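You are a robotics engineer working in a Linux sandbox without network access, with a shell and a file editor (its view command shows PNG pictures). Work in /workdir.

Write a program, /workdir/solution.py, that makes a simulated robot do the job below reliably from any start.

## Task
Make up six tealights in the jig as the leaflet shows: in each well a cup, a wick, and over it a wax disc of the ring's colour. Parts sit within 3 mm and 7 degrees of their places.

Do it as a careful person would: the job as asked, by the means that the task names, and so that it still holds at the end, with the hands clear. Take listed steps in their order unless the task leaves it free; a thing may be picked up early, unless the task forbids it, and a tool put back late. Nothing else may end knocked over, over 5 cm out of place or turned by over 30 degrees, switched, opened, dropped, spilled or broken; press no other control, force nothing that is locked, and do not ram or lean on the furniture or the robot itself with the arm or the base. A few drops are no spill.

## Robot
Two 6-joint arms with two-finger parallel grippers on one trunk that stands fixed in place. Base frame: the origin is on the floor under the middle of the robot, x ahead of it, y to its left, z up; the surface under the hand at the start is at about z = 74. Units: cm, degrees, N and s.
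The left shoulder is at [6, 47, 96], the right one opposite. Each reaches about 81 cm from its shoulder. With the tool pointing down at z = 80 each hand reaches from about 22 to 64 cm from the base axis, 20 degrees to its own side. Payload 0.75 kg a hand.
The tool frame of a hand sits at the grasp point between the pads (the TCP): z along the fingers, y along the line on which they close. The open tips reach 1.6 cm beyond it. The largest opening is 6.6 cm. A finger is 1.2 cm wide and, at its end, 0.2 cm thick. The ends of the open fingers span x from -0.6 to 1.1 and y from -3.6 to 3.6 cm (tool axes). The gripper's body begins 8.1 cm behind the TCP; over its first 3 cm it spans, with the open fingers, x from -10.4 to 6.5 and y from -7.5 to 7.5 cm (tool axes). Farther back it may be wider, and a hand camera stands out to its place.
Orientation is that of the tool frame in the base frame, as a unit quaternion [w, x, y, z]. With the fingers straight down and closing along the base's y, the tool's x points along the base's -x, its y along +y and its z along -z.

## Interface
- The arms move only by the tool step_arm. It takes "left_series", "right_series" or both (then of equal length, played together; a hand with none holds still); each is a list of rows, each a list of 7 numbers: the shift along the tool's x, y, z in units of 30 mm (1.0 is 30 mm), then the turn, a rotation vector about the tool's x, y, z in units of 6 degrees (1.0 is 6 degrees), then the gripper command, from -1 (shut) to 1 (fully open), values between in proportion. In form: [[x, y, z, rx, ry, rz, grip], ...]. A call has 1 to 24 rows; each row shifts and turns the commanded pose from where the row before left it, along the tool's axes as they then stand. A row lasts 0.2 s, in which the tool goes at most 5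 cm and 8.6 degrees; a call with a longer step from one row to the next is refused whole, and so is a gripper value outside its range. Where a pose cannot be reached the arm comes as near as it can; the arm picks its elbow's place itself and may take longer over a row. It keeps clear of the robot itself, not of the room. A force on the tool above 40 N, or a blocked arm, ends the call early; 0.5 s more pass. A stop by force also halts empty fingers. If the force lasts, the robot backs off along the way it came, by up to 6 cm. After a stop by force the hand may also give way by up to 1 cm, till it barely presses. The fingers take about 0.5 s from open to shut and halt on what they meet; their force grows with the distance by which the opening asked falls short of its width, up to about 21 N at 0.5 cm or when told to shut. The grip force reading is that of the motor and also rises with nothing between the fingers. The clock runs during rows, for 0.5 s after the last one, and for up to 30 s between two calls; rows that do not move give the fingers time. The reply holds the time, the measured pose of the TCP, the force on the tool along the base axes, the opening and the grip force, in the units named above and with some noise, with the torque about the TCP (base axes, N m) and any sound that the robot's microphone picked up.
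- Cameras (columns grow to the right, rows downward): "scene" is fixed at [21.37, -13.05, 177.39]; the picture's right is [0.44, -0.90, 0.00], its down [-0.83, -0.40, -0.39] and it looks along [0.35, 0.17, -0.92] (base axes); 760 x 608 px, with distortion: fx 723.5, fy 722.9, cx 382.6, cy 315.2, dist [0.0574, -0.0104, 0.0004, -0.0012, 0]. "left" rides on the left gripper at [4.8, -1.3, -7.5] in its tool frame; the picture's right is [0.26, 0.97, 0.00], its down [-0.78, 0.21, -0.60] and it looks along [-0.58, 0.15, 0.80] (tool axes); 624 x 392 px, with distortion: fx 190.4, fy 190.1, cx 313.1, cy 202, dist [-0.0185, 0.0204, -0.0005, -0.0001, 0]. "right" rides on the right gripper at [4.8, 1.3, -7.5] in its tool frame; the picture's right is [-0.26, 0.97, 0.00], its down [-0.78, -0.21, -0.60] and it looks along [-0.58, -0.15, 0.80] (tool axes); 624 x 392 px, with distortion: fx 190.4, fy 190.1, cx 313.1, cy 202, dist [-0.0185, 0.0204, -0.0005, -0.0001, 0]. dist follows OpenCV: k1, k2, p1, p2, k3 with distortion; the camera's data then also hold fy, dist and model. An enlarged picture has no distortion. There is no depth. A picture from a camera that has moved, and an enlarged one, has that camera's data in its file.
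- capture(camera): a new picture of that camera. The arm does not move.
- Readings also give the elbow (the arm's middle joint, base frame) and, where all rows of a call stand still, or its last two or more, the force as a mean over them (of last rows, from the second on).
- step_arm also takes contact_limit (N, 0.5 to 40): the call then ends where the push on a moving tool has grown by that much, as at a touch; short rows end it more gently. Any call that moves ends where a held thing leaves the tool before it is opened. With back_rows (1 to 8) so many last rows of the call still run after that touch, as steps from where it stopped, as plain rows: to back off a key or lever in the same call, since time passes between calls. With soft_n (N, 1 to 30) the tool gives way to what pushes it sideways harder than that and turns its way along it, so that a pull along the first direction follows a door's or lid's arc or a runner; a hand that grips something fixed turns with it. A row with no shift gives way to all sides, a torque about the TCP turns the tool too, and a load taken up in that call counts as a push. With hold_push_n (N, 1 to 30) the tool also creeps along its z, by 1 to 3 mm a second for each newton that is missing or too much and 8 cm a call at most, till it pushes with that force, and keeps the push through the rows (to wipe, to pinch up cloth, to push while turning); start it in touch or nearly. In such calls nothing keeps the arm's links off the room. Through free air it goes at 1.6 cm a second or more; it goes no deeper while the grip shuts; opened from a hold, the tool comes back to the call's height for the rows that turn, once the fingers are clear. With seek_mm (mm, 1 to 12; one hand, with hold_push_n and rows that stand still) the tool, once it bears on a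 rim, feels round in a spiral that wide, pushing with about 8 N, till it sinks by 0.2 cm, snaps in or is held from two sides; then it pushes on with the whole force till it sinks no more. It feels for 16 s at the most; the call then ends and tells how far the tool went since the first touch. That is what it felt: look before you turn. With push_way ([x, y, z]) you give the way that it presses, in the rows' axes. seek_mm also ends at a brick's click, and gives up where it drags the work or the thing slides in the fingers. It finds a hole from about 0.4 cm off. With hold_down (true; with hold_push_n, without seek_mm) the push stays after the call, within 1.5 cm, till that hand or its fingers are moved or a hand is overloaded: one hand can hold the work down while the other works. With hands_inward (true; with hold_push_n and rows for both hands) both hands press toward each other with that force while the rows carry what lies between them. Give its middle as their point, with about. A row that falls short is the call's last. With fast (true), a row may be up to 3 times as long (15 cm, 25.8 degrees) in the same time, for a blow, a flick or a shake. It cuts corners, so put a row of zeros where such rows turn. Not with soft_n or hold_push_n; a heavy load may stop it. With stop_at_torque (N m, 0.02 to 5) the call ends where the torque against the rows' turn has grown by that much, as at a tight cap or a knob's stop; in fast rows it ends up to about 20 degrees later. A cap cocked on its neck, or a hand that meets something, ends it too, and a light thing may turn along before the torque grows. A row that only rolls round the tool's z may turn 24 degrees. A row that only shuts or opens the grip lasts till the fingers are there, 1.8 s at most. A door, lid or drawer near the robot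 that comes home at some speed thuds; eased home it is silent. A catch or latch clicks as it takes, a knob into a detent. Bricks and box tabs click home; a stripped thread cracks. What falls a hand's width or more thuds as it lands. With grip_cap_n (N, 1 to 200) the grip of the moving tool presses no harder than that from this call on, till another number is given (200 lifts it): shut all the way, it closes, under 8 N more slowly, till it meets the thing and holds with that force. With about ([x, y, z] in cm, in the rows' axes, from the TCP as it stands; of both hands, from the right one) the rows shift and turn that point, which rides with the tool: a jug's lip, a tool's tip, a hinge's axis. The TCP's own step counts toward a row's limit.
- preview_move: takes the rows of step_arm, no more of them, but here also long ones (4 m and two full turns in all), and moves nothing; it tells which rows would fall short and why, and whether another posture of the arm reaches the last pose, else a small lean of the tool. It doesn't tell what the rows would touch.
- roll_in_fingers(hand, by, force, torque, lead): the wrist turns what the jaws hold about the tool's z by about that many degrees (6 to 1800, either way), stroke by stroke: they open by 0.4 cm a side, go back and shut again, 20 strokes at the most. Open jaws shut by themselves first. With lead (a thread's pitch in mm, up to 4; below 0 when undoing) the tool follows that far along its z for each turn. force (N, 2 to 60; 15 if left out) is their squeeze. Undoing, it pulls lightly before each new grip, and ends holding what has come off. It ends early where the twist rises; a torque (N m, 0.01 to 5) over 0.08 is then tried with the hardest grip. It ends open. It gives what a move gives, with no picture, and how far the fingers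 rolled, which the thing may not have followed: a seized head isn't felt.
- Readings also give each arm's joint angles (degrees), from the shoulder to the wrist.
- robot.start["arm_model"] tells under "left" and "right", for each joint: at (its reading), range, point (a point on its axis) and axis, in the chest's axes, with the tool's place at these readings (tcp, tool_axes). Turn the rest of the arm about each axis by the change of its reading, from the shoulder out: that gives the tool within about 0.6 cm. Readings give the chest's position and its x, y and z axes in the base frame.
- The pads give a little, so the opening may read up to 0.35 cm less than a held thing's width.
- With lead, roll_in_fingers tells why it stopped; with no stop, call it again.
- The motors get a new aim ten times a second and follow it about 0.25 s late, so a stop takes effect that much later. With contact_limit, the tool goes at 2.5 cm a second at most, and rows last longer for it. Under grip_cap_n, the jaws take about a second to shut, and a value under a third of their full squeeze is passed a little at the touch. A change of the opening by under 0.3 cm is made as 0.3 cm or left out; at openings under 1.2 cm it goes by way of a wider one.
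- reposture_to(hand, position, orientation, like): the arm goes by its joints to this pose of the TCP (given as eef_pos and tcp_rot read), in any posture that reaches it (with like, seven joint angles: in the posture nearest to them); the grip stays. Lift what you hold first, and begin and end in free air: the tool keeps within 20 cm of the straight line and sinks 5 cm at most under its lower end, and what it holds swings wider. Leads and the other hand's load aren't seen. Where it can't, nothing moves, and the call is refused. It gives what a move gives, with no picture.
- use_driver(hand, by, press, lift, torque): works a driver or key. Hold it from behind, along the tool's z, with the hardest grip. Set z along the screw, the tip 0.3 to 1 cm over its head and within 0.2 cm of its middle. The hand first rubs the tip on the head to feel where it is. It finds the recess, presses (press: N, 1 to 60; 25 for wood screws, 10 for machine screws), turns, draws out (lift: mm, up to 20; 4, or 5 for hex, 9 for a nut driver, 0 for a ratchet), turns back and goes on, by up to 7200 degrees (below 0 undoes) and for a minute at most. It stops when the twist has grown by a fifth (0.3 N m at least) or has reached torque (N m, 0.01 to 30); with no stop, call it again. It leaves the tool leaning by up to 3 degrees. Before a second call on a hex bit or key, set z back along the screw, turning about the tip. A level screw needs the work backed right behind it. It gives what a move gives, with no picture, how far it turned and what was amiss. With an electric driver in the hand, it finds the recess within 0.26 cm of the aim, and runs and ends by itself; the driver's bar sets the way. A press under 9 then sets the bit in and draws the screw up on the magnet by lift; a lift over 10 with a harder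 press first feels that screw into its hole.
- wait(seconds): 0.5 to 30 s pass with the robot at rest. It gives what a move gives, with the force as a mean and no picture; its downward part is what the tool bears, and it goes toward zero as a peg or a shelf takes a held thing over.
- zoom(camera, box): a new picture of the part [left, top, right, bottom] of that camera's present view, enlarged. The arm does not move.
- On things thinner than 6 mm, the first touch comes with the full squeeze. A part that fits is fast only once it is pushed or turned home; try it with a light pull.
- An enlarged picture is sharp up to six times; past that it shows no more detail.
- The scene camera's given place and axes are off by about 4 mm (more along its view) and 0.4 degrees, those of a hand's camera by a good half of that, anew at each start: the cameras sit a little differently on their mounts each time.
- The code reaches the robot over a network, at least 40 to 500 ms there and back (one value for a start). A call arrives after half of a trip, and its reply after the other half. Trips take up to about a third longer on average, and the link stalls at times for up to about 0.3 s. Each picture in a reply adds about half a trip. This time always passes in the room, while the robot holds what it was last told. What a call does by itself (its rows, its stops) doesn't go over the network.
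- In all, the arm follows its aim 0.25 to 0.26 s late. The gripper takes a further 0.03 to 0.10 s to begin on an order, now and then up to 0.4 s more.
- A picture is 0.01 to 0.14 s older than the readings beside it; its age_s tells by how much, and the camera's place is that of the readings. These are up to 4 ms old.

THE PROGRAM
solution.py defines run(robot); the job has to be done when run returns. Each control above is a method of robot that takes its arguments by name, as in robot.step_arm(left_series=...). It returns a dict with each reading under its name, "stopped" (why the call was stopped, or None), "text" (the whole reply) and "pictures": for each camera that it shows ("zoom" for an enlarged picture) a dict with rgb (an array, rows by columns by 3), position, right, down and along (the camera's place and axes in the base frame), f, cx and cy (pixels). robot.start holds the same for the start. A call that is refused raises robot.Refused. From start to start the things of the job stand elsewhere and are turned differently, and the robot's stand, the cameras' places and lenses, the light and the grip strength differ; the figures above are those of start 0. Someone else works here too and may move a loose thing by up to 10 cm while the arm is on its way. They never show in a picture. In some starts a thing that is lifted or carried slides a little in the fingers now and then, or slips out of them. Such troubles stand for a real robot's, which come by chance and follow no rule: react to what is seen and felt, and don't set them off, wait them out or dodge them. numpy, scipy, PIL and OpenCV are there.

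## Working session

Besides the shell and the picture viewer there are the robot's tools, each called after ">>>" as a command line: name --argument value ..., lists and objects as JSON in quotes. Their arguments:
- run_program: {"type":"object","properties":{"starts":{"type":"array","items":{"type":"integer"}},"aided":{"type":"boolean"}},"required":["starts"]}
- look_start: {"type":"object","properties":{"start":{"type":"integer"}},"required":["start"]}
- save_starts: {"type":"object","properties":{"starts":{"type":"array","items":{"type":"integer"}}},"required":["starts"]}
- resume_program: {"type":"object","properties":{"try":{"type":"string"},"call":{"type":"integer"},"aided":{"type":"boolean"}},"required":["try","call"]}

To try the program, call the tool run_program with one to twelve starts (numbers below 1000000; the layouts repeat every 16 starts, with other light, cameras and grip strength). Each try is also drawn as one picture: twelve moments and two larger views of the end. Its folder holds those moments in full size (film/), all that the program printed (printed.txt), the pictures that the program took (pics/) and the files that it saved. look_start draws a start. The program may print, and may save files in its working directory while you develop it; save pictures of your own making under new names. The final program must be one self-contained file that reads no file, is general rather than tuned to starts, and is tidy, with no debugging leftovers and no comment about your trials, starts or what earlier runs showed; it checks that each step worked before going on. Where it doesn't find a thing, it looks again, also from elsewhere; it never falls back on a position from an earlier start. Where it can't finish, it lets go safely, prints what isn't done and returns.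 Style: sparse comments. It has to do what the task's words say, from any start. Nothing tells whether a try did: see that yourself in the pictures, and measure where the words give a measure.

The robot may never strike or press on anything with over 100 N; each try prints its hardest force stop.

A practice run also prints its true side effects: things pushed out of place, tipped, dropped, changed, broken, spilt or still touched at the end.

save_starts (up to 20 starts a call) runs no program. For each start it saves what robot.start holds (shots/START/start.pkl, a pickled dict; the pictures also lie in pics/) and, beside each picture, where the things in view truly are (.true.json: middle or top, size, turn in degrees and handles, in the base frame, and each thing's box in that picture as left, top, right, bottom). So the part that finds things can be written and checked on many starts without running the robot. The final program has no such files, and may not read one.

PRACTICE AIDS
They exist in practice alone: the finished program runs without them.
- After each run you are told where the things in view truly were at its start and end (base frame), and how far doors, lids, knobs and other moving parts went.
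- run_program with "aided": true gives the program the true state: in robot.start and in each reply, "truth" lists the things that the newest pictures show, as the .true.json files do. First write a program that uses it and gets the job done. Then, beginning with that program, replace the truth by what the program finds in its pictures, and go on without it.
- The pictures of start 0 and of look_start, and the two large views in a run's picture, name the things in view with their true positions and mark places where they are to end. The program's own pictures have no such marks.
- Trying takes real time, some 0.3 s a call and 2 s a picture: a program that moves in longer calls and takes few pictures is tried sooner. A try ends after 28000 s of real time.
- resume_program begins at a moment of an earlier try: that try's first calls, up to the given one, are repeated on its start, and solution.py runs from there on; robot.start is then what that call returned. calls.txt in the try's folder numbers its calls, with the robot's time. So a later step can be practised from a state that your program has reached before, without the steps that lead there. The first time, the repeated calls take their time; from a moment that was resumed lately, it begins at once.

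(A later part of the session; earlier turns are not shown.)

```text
                                                                                                                                                                                                                                                                                                                                                                                                                                                                                                                                                                                                                                                                                                                                                                                                                                                                                                                                                                                                                                                                                                                                                                                                                                                                                                                                                                                                                                                                                                                                                                                                                                                                                                                                                                                                                                                                                                                                                                                                                                                                                
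t 2836 placed 11 events: 82 the cup is not in the fingers as it was; 84 no cup there; 237 the wick is not in the fingers as it was; 306 a wick is not in sight; 388 a wick is not in sight; 457 a wick is not in sight; 526 a wick is not in sight; 532 Not done: 1 of the wells lack their wick.; 532 Not done: 6 of the wells lack their disc.

start 69: the program ran to its end; ended at 2259 s after 1159 calls; force stops 0; side effects: none; picture: runs/041_start69/film.png
truly, at the start (base frame, cm): tealight jig middle [46.5, 0.7, 75.1], turned 5.0 degrees; tealight cup middle [61.7, 40.4, 75.2], turned 11.0 degrees; wick middle [67.5, 41.2, 74.4], turned 9.0 degrees; cream wax disc middle [67.9, -16.7, 75.2], turned 48.0 degrees; tealight cup middle [62.2, 32.0, 75.6], turned 170.0 degrees; wick middle [47.9, 23.5, 76.6], turned -34.0 degrees; red wax disc middle [41.5, -10.6, 75.2], turned -84.0 degrees; tealight cup middle [68.3, 30.2, 75.6], turned 168.0 degrees; wick middle [46.3, 34.2, 76.6], turned 87.0 degrees; green wax disc middle [57.9, -32.3, 75.5], turned 33.0 degrees; tealight cup middle [48.1, 16.9, 75.6], turned 76.0 degrees; wick middle [68.7, -23.9, 75.7], turned -12.0 degrees; red wax disc middle [52.0, -21.2, 75.5], turned 38.0 degrees; tealight cup middle [61.6, 16.3, 75.5], turned 4.0 degrees; wick middle [46.9, -26.1, 76.6], turned 13.0 degrees; green wax disc middle [60.5, -13.0, 75.5], turned -5.0 degrees
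truly, at the end (base frame, cm): tealight jig middle [45.0, 0.6, 75.1], turned 8.0 degrees; tealight cup middle [51.1, 4.7, 76.3], turned -45.0 degrees; wick middle [51.0, 4.6, 77.4], turned 62.0 degrees; cream wax disc middle [51.0, 4.7, 76.3], turned 145.0 degrees; tealight cup middle [38.9, -3.5, 76.3], turned 120.0 degrees; wick middle [44.4, 3.7, 77.4], turned -54.0 degrees; red wax disc middle [45.3, -2.7, 76.3], turned -106.0 degrees; tealight cup middle [52.0, -1.8, 76.3], turned 93.0 degrees; wick middle [37.9, 2.9, 77.4], turned 62.0 degrees; green wax disc middle [51.9, -1.8, 76.3], turned 81.0 degrees; tealight cup middle [44.5, 3.8, 76.3], turned 75.0 degrees; wick middle [51.9, -1.8, 77.4], turned 37.0 degrees; red wax disc middle [37.9, 2.9, 76.3], turned 114.0 degrees; tealight cup middle [45.4, -2.7, 76.3], turned 8.0 degrees; wick middle [45.3, -2.7, 77.4], turned 52.0 degrees; green wax disc middle [44.5, 3.8, 76.3], turned 36.0 degrees
 -2.79 76.22] [0.87 0.5 ] 5.25 False from [39.15 -0.71 76.22] 11.77
 429  2183 stroke [33.05  5.09 76.2 ] [ 0.99 -0.17] 2.25 False from [43.93  1.08 76.2 ] 8.18
 430  2204 stroke [33.31  4.95 76.21] [0.99 0.14] 2.25 False from [44.2   0.96 76.21] 8.27
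 431  2226 stroke [33.45  4.9  76.21] [0.99 0.15] 2.25 False from [44.34  0.91 76.21] 8.34
 432  2246 stroke [33.85  4.79 76.22] [0.99 0.14] 1.50 False from [44.72  0.73 76.22] 7.94
                                                                                                                                                                                                                                                                                                                                                                                                                                                                                                                                                                                                                                                                                                                                                                                                                                                                                                                                                                                                                                                                                                                                                                                                                                                                                                                                                                                                                                                                                                                                                                                                                                                                                                                                                                                                                                                                                                                                                                                                                                                                                
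t 2257 placed 18 events: 97 no cup there; 241 SA; 292 SA; 410 SA

start 54: the program ran to its end; ended at 1796 s after 982 calls; force stops 0; side effects: none; picture: runs/041_start54/film.png
truly, at the start (base frame, cm): tealight jig middle [58.6, -3.3, 75.1], turned 164.0 degrees; tealight cup middle [68.8, 32.5, 75.3], turned 72.0 degrees; wick middle [53.5, 33.7, 76.6], turned 178.0 degrees; cream wax disc middle [68.6, -28.3, 75.4], turned 147.0 degrees; tealight cup middle [48.0, 26.6, 75.6], turned -62.0 degrees; wick middle [47.3, 34.0, 76.6], turned -34.0 degrees; red wax disc middle [48.7, -19.9, 75.5], turned -95.0 degrees; tealight cup middle [47.3, 17.0, 75.6], turned 90.0 degrees; wick middle [56.4, 19.5, 76.6], turned -167.0 degrees; green wax disc middle [68.9, -34.2, 75.1], turned -172.0 degrees; tealight cup middle [57.5, 36.0, 75.3], turned 97.0 degrees; wick middle [67.0, -23.7, 76.6], turned 172.0 degrees; red wax disc middle [60.7, -25.4, 75.5], turned -176.0 degrees; tealight cup middle [40.7, 12.3, 75.3], turned 138.0 degrees; wick middle [60.9, -31.5, 76.6], turned -160.0 degrees; green wax disc middle [61.0, -16.5, 75.3], turned 110.0 degrees
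truly, at the end (base frame, cm): tealight jig middle [57.7, -3.9, 75.1], turned 164.0 degrees; tealight cup middle [63.1, -8.9, 76.3], turned 52.0 degrees; wick middle [50.3, -5.1, 77.4], turned 158.0 degrees; cream wax disc middle [64.8, -2.6, 76.3], turned 108.0 degrees; tealight cup middle [52.2, 1.1, 76.3], turned -105.0 degrees; wick middle [52.1, 1.1, 77.4], turned -63.0 degrees; red wax disc middle [63.0, -8.9, 76.3], turned -64.0 degrees; tealight cup middle [58.6, -0.7, 76.3], turned 79.0 degrees; wick middle [58.5, -0.7, 77.4], turned -173.0 degrees; green wax disc middle [52.1, 1.1, 76.3], turned -74.0 degrees; tealight cup middle [56.8, -7.0, 76.3], turned 22.0 degrees; wick middle [64.8, -2.7, 77.4], turned -142.0 degrees; red wax disc middle [58.5, -0.7, 76.3], turned -125.0 degrees; tealight cup middle [50.4, -5.2, 76.3], turned 147.0 degrees; wick middle [63.0, -8.9, 77.4], turned -120.0 degrees; green wax disc middle [56.7, -7.0, 76.3], turned 67.0 degrees
02  0.51 76.21] -26.92
 344  1727 stroke [29.09  0.51 76.16] [ 0.99 -0.14] 6.00 False from [39.47 -1.48 76.16] -26.02
 345  1746 stroke [33.88 -0.9  76.17] [ 0.98 -0.17] 6.00 False from [44.83 -2.03 76.17] -27.99
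 346  1764 stroke [39.65 -1.3  76.16] [ 0.89 -0.46] 6.00 False from [50.61 -2.33 76.16] -27.46
 347  1783 stroke [44.29 -5.17 76.15] [ 0.93 -0.36] 3.00 False from [55.79 -3.69 76.15] -21.11
                                                                                                                                                                                                                                                                                                                                                                                                                                                                                                                                                                                                                                                                                                                                                                                                                                                                                                                                                                                                                                                                                                                                                                                                                                                                                                                                                                                                                                                                                                                                                                                                                                                                                                                                                                                                                                                                                                                                                                                                                                                                                
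t 1794 placed 18 events: 265 NS 3; 267 CENTRED disc; 269 NS 3; 271 CENTRED disc; 286 SA; 327 SA

start 58: the program ran to its end; ended at 1660 s after 881 calls; force stops 0; side effects: none; picture: runs/041_start58/film.png
truly, at the start (base frame, cm): tealight jig middle [57.7, -7.4, 75.1], turned -176.0 degrees; tealight cup middle [66.5, 16.2, 75.6], turned 20.0 degrees; wick middle [68.4, 32.2, 75.7], turned 2.0 degrees; cream wax disc middle [55.8, -37.0, 75.5], turned 174.0 degrees; tealight cup middle [61.0, 35.7, 75.4], turned -12.0 degrees; wick middle [59.5, 23.7, 76.6], turned -178.0 degrees; red wax disc middle [58.6, -26.7, 75.5], turned -101.0 degrees; tealight cup middle [43.1, 11.8, 75.3], turned -43.0 degrees; wick middle [66.4, 27.9, 76.6], turned 63.0 degrees; green wax disc middle [66.2, -23.7, 75.5], turned 159.0 degrees; tealight cup middle [53.0, 30.0, 75.6], turned -99.0 degrees; wick middle [65.8, -18.1, 76.6], turned 144.0 degrees; red wax disc middle [49.0, -37.5, 75.5], turned 154.0 degrees; tealight cup middle [54.6, 17.6, 75.6], turned 126.0 degrees; wick middle [65.6, -33.2, 76.6], turned 73.0 degrees; green wax disc middle [49.2, -19.3, 75.5], turned -136.0 degrees
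truly, at the end (base frame, cm): tealight jig middle [57.4, -7.3, 75.1], turned -180.0 degrees; tealight cup middle [63.9, -10.6, 76.3], turned -16.0 degrees; wick middle [63.8, -3.9, 77.4], turned -29.0 degrees; cream wax disc middle [63.8, -4.0, 76.3], turned -147.0 degrees; tealight cup middle [63.9, -4.0, 76.3], turned -68.0 degrees; wick middle [50.7, -3.8, 77.4], turned 125.0 degrees; red wax disc middle [57.3, -3.9, 76.3], turned -65.0 degrees; tealight cup middle [50.8, -10.6, 76.3], turned -72.0 degrees; wick middle [57.3, -3.9, 77.4], turned 29.0 degrees; green wax disc middle [50.7, -3.9, 76.3], turned -134.0 degrees; tealight cup middle [57.4, -4.0, 76.3], turned -140.0 degrees; wick middle [63.9, -10.5, 77.4], turned 164.0 degrees; red wax disc middle [63.9, -10.5, 76.3], turned -160.0 degrees; tealight cup middle [57.4, -10.6, 76.3], turned 83.0 degrees; wick middle [57.3, -10.5, 77.4], turned 113.0 degrees; green wax disc middle [57.3, -10.5, 76.3], turned -121.0 degrees
.32
 319  1571 stroke [34.7  -0.53 76.22] [ 0.95 -0.3 ] 6.00 False from [44.93 -3.19 76.22] 0.57
 320  1589 stroke [40.44 -0.02 76.16] [ 0.94 -0.34] 6.00 False from [50.49 -4.52 76.16] -2.06
 321  1608 stroke [45.26 -7.62 76.13] [ 0.89 -0.45] 3.00 False from [55.76 -6.41 76.13] -8.56
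 322  1629 stroke [45.58 -7.66 76.16] [ 0.9  -0.44] 3.00 False from [56.07 -6.35 76.16] -8.01
 323  1649 stroke [49.96  1.36 76.18] [ 0.2  -0.98] 2.25 False from [57.31 -6.4  76.18] -6.34
                                                                                                                                                                                                                                                                                                                                                                                                                                                                                                                                                                                                                                                                                                                                                                                                                                                                                                                                                                                                                                                                                                                                                                                                                                                                                                                                                                                                                                                                                                                                                                                                                                                                                                                                                                                                                                                                                                                                                                                                                                                                                
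t 1658 placed 18 events:

start 46: the program ran to its end; ended at 1722 s after 885 calls; force stops 0; side effects: none; picture: runs/041_start46/film.png
truly, at the start (base frame, cm): tealight jig middle [49.7, 6.1, 75.1], turned -5.0 degrees; tealight cup middle [55.9, 27.2, 75.6], turned 99.0 degrees; wick middle [68.7, 33.4, 75.7], turned -75.0 degrees; cream wax disc middle [67.3, -17.6, 75.5], turned -6.0 degrees; tealight cup middle [49.0, 27.0, 75.6], turned -98.0 degrees; wick middle [61.5, 25.1, 76.6], turned -52.0 degrees; red wax disc middle [48.2, -14.1, 75.5], turned -91.0 degrees; tealight cup middle [49.4, 17.4, 75.4], turned 90.0 degrees; wick middle [65.0, 32.3, 76.6], turned 81.0 degrees; green wax disc middle [53.2, -30.6, 75.5], turned -79.0 degrees; tealight cup middle [57.7, 41.0, 75.3], turned 40.0 degrees; wick middle [53.1, -24.7, 76.6], turned 175.0 degrees; red wax disc middle [54.1, -10.5, 75.5], turned 74.0 degrees; tealight cup middle [61.2, 17.4, 75.5], turned 78.0 degrees; wick middle [61.7, -24.9, 76.6], turned -134.0 degrees; green wax disc middle [60.7, -31.6, 75.5], turned -66.0 degrees
truly, at the end (base frame, cm): tealight jig middle [49.1, 5.2, 75.1], turned 0.0 degrees; tealight cup middle [49.0, 1.9, 76.3], turned 61.0 degrees; wick middle [55.6, 8.3, 77.4], turned -101.0 degrees; cream wax disc middle [55.6, 8.3, 76.3], turned 41.0 degrees; tealight cup middle [42.5, 8.4, 76.3], turned -132.0 degrees; wick middle [42.5, 8.3, 77.4], turned -100.0 degrees; red wax disc middle [49.0, 1.9, 76.3], turned -63.0 degrees; tealight cup middle [55.7, 8.4, 76.3], turned 113.0 degrees; wick middle [49.0, 8.4, 77.4], turned 38.0 degrees; green wax disc middle [55.6, 1.8, 76.3], turned -44.0 degrees; tealight cup middle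 [42.4, 2.0, 76.3], turned -46.0 degrees; wick middle [42.4, 2.0, 77.4], turned -161.0 degrees; red wax disc middle [42.5, 8.4, 76.3], turned 125.0 degrees; tealight cup middle [55.6, 1.8, 76.3], turned 90.0 degrees; wick middle [48.9, 1.9, 77.4], turned -94.0 degrees; green wax disc middle [49.0, 8.3, 76.3], turned -56.0 degrees
EATED 5 <cdisc [41.31  3.6  75.72] t0@126 s0.55> off [-0.01  0.1  -0.08]
 323  1650 stroke [27.06 -4.4  76.25] [0.46 0.89] 6.00 False from [34.25  1.38 76.25] -9.64
 324  1669 stroke [26.05  4.17 76.23] [ 0.99 -0.12] 6.00 False from [37.63  4.9  76.23] -24.82
 325  1689 stroke [30.91  1.72 76.21] [1.   0.08] 6.00 False from [42.12  4.71 76.21] -13.45
 326  1709 stroke [36.87  5.61 76.22] [ 1.   -0.05] 2.25 False from [47.06  5.13 76.22] -2.68
                                                                                                                                                                                                                                                                                                                                                                                                                                                                                                                                                                                                                                                                                                                                                                                                                                                                                                                                                                                                                                                                                                                                                                                                                                                                                                                                                                                                                                                                                                                                                                                                                                                                                     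                                                                                                                                                                                                                                                                                                                                                                                           
t 1720 placed 18 events: 238 NS 4; 240 CENTRED disc

start 45: the program ran to its end; ended at 1596 s after 935 calls; force stops 0; side effects: none; picture: runs/041_start45/film.png
truly, at the start (base frame, cm): tealight jig middle [51.4, 2.4, 75.1], turned 165.0 degrees; tealight cup middle [47.2, 34.9, 75.6], turned 88.0 degrees; wick middle [66.0, 34.3, 76.6], turned 142.0 degrees; cream wax disc middle [45.6, -21.7, 75.5], turned 169.0 degrees; tealight cup middle [47.0, 27.9, 75.6], turned 88.0 degrees; wick middle [55.0, 33.4, 76.6], turned 84.0 degrees; red wax disc middle [52.8, -12.3, 75.5], turned 18.0 degrees; tealight cup middle [48.2, 22.0, 75.6], turned -163.0 degrees; wick middle [65.3, 37.9, 76.6], turned -40.0 degrees; green wax disc middle [60.8, -22.6, 75.5], turned -109.0 degrees; tealight cup middle [56.6, 39.1, 75.5], turned 28.0 degrees; wick middle [67.0, -15.2, 76.6], turned 143.0 degrees; red wax disc middle [49.4, -33.6, 75.5], turned -79.0 degrees; tealight cup middle [66.7, 20.7, 75.6], turned 122.0 degrees; wick middle [55.1, -25.2, 76.6], turned -61.0 degrees; green wax disc middle [66.5, -27.1, 75.5], turned -53.0 degrees
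truly, at the end (base frame, cm): tealight jig middle [53.0, 1.7, 75.1], turned 158.0 degrees; tealight cup middle [48.2, 7.2, 76.3], turned 46.0 degrees; wick middle [60.2, 2.2, 77.4], turned 107.0 degrees; cream wax disc middle [45.7, 1.0, 76.3], turned -161.0 degrees; tealight cup middle [45.7, 1.1, 76.3], turned 44.0 degrees; wick middle [48.1, 7.1, 77.4], turned 47.0 degrees; red wax disc middle [54.2, 4.7, 76.3], turned 57.0 degrees; tealight cup middle [54.2, 4.7, 76.3], turned 166.0 degrees; wick middle [54.1, 4.7, 77.4], turned -80.0 degrees; green wax disc middle [51.8, -1.4, 76.3], turned -83.0 degrees; tealight cup middle [51.8, -1.4, 76.3], turned -53.0 degrees; wick middle [57.7, -3.9, 77.4], turned 159.0 degrees; red wax disc middle [57.8, -3.9, 76.3], turned -72.0 degrees; tealight cup middle [57.8, -3.9, 76.3], turned 79.0 degrees; wick middle [51.7, -1.3, 77.4], turned -17.0 degrees; green wax disc middle [48.1, 7.1, 76.3], turned -9.0 degrees
76.2 ] -22.28
 335  1548 stroke [48.25 11.3  76.17] [-0.65 -0.76] 0.75 False from [53.17  1.81 76.17] -22.39
 336  1561 stroke [48.25 11.3  76.16] [-0.65 -0.76] 0.75 False from [53.18  1.81 76.16] -22.34
 337  1574 stroke [48.23 11.28 76.19] [-0.65 -0.76] 0.75 False from [53.17  1.8  76.19] -22.22
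 338  1587 stroke [48.19 11.27 76.24] [-0.64 -0.76] 0.75 False from [53.15  1.8  76.24] -22.13
the jig does not slide into place
                                                                                                                                                                                                                                                                                                                                                                                                                                                                                                                                                                                                                                                                                                                                                                                                                                                                                                                                                                                                                                                                                                                                                                                                                                                                                                                                                                                                                                                                                                                                                                                                                                                                                                                                                                                                                                                                                                                                                                                                                                                                                
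t 1595 placed 18 events: 305 SA; 339 the jig does not slide into place

start 47: the program ran to its end; ended at 1647 s after 998 calls; force stops 0; side effects: none; picture: runs/041_start47/film.png
truly, at the start (base frame, cm): tealight jig middle [48.3, 9.3, 75.1], turned 10.0 degrees; tealight cup middle [48.8, 39.9, 75.6], turned 113.0 degrees; wick middle [52.5, 47.3, 74.4], turned 3.0 degrees; cream wax disc middle [68.5, -21.0, 75.4], turned 99.0 degrees; tealight cup middle [67.3, 34.8, 75.6], turned -168.0 degrees; wick middle [59.0, 39.6, 76.6], turned 51.0 degrees; red wax disc middle [46.0, -6.7, 75.4], turned 39.0 degrees; tealight cup middle [67.4, 22.0, 75.3], turned -89.0 degrees; wick middle [49.8, 26.1, 76.6], turned -125.0 degrees; green wax disc middle [58.5, -7.9, 75.5], turned 11.0 degrees; tealight cup middle [54.5, 41.0, 75.6], turned 90.0 degrees; wick middle [66.6, -15.0, 76.6], turned 55.0 degrees; red wax disc middle [47.9, -25.2, 75.5], turned -91.0 degrees; tealight cup middle [67.3, 28.3, 75.6], turned -62.0 degrees; wick middle [52.1, -20.8, 76.6], turned 72.0 degrees; green wax disc middle [67.1, -9.5, 75.5], turned 109.0 degrees
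truly, at the end (base frame, cm): tealight jig middle [48.4, 8.7, 75.1], turned 14.0 degrees; tealight cup middle [41.1, 10.2, 76.3], turned 64.0 degrees; wick middle [41.1, 10.2, 77.4], turned 62.0 degrees; cream wax disc middle [53.9, 13.4, 76.3], turned -106.0 degrees; tealight cup middle [42.7, 3.9, 76.3], turned 112.0 degrees; wick middle [53.9, 13.5, 77.4], turned 11.0 degrees; red wax disc middle [49.0, 5.5, 76.3], turned 78.0 degrees; tealight cup middle [55.5, 7.1, 76.3], turned -105.0 degrees; wick middle [47.5, 11.8, 77.4], turned -164.0 degrees; green wax disc middle [47.5, 11.8, 76.3], turned 38.0 degrees; tealight cup middle [53.9, 13.4, 76.3], turned 40.0 degrees; wick middle [55.4, 7.0, 77.4], turned 74.0 degrees; red wax disc middle [41.1, 10.2, 76.3], turned -115.0 degrees; tealight cup middle [49.1, 5.5, 76.3], turned -100.0 degrees; wick middle [42.7, 4.0, 77.4], turned 45.0 degrees; green wax disc middle [55.5, 7.1, 76.3], turned 175.0 degrees
 0.02 -0.04 -0.01]
 371  1589 stroke [25.54 -6.94 76.19] [0.81 0.59] 6.00 False from [33.54  1.47 76.19] 18.01
 372  1606 stroke [27.56  2.36 76.24] [0.93 0.36] 6.00 False from [37.57  4.76 76.24] 21.20
 373  1624 stroke [33.4   2.72 76.19] [0.77 0.64] 6.00 False from [42.87  6.5  76.19] 21.77
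 374  1637 stroke [50.99 17.72 76.21] [ 0.59 -0.8 ] 1.50 False from [47.37  9.24 76.21] 18.49
                                                                                                                                                                                                                                                                                                                                                                                                                                                                                                                                                                                                                                                                                                                                                                                                                                                                                                                                                                                                                                                                                                                                                                                                                                                                                                                                                                                                                                                                                                                                                                                                                                                                                                                                                                                                                                                                                                                                                                                                                                                                                
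t 1646 placed 18 events: 148 SA; 270 SA; 282 NS 2; 283 the wick no longer stands in its place; 286 SA; 336 SA

start 57: the program ran to its end; ended at 1759 s after 1007 calls; force stops 0; side effects: none; picture: runs/041_start57/film.png
truly, at the start (base frame, cm): tealight jig middle [49.8, -3.2, 75.1], turned -98.0 degrees; tealight cup middle [54.1, 30.7, 75.6], turned -68.0 degrees; wick middle [60.0, 11.7, 75.7], turned 143.0 degrees; cream wax disc middle [47.0, -20.0, 75.5], turned -69.0 degrees; tealight cup middle [65.6, 12.4, 75.3], turned -27.0 degrees; wick middle [65.0, 27.6, 76.6], turned -150.0 degrees; red wax disc middle [66.8, -34.6, 75.5], turned 99.0 degrees; tealight cup middle [43.5, 12.3, 75.4], turned 86.0 degrees; wick middle [58.3, 38.1, 74.4], turned -171.0 degrees; green wax disc middle [57.2, -33.3, 75.5], turned 128.0 degrees; tealight cup middle [57.9, 19.1, 75.6], turned 74.0 degrees; wick middle [66.3, -26.8, 76.6], turned -180.0 degrees; red wax disc middle [47.3, -35.0, 75.5], turned -90.0 degrees; tealight cup middle [63.0, 35.3, 75.6], turned 156.0 degrees; wick middle [59.5, -40.6, 75.8], turned 2.0 degrees; green wax disc middle [57.4, -24.0, 75.5], turned 72.0 degrees
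truly, at the end (base frame, cm): tealight jig middle [49.9, -3.8, 75.1], turned -100.0 degrees; tealight cup middle [47.8, 3.3, 76.3], turned -109.0 degrees; wick middle [46.6, -3.2, 77.4], turned 110.0 degrees; cream wax disc middle [47.7, 3.3, 76.3], turned -48.0 degrees; tealight cup middle [52.0, -10.8, 76.3], turned -14.0 degrees; wick middle [54.2, 2.1, 77.4], turned -176.0 degrees; red wax disc middle [54.2, 2.2, 76.3], turned 148.0 degrees; tealight cup middle [54.3, 2.1, 76.3], turned 103.0 degrees; wick middle [47.7, 3.3, 77.4], turned -56.0 degrees; green wax disc middle [45.4, -9.6, 76.3], turned 157.0 degrees; tealight cup middle [53.1, -4.3, 76.3], turned 36.0 degrees; wick middle [51.8, -10.8, 77.4], turned -151.0 degrees; red wax disc middle [46.6, -3.2, 76.3], turned -40.0 degrees; tealight cup middle [46.6, -3.2, 76.3], turned 86.0 degrees; wick middle [45.4, -9.6, 77.4], turned -57.0 degrees; green wax disc middle [53.0, -4.4, 76.3], turned 102.0 degrees
-2.19 76.21] 68.08
 372  1697 stroke [34.84 -5.6  76.19] [1. 0.] 6.00 False from [42.66 -3.83 76.19] 72.15
 373  1713 stroke [40.18 -5.12 76.19] [ 0.81 -0.58] 2.25 False from [47.98 -3.3  76.19] 72.53
 374  1731 stroke [40.14 -5.13 76.18] [ 0.82 -0.58] 2.25 False from [47.95 -3.3  76.18] 72.60
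 375  1749 stroke [40.16 -5.12 76.2 ] [ 0.82 -0.58] 3.00 False from [47.97 -3.29 76.2 ] 72.60
                                                                                                                                                                                                                                                                                                                                                                                                                                                                                                                                                                                                                                                                                                                                                                                                                                                                                                                                                                                                                                                                                                                                                                                                                                                                                                                                                                                                                                                                                                                                                                                                                                                                                                                                                                                                                                                                                                                                                                                                                                                                                
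t 1758 placed 18 events: 148 SA; 170 the wick is not in the fingers as it was; 173 SA; 240 SA; 252 SA; 290 SA
```

```bash
cd /workdir && cat dev/lg.sh; sh dev/lg.sh 041_start52 225 320 | cut -c1-220
```

```text
#!/bin/sh
# lg.sh run from to
awk -v a=$2 -v b=$3 '{ if ($1 ~ /^[0-9]+$/) n=$1; if (n>=a && n<=b) print }' /workdir/runs/$1/printed.txt | grep -v "^  *$\|^t [0-9]" | sed 's/   */ /g' | cut -c1-150
 225 1110 grasp right tilt 38 beta 135 [-1.93 0. -0.19] q [ 23. 12. -33. 4. 31. -150.] room [-0.34]
 227 1126 ident <wick [ 68.11 -16.62 74.66] t101@3 s0.67> hover -0.07
 228 1126 grasp right DIA tilt 42 beta 142 [0.35 0. 1.28] q [ 30. 15. -42. -34. 32. 54.] room [-0.39]
 230 1145 ident <wick [ 68.01 -16.61 74.71] t101@3 s0.54> hover -0.01
 231 1145 grasp right tilt 38 beta 135 [-1.93 0. -0.19] q [ 23. 12. -33. 5. 31. -151.] room [-0.34]
 233 1164 ident <wick [ 68.09 -16.63 74.67] t101@3 s0.66> hover -0.05
 234 1164 grasp right DIA tilt 42 beta 142 [0.35 0. 1.28] q [ 30. 15. -42. -34. 32. 55.] room [-0.39]
 234 1191 settle [ 2.2 -0.3 3.6] (0.1, 0.06, 6) [4.8, -1.1, 10.9]
 236 1201 held [ 0.49 -0. 1.19] beta 143 d [-0.28 -0. -0.21] 0.0 deg s0.09 w 0.00
the wick is not in the fingers as it was
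 257 1213 survey [33.72 0.25 76.2 ] -7.68 [0, 1, 6] [0, 2, 6]
a wick is not in sight
```

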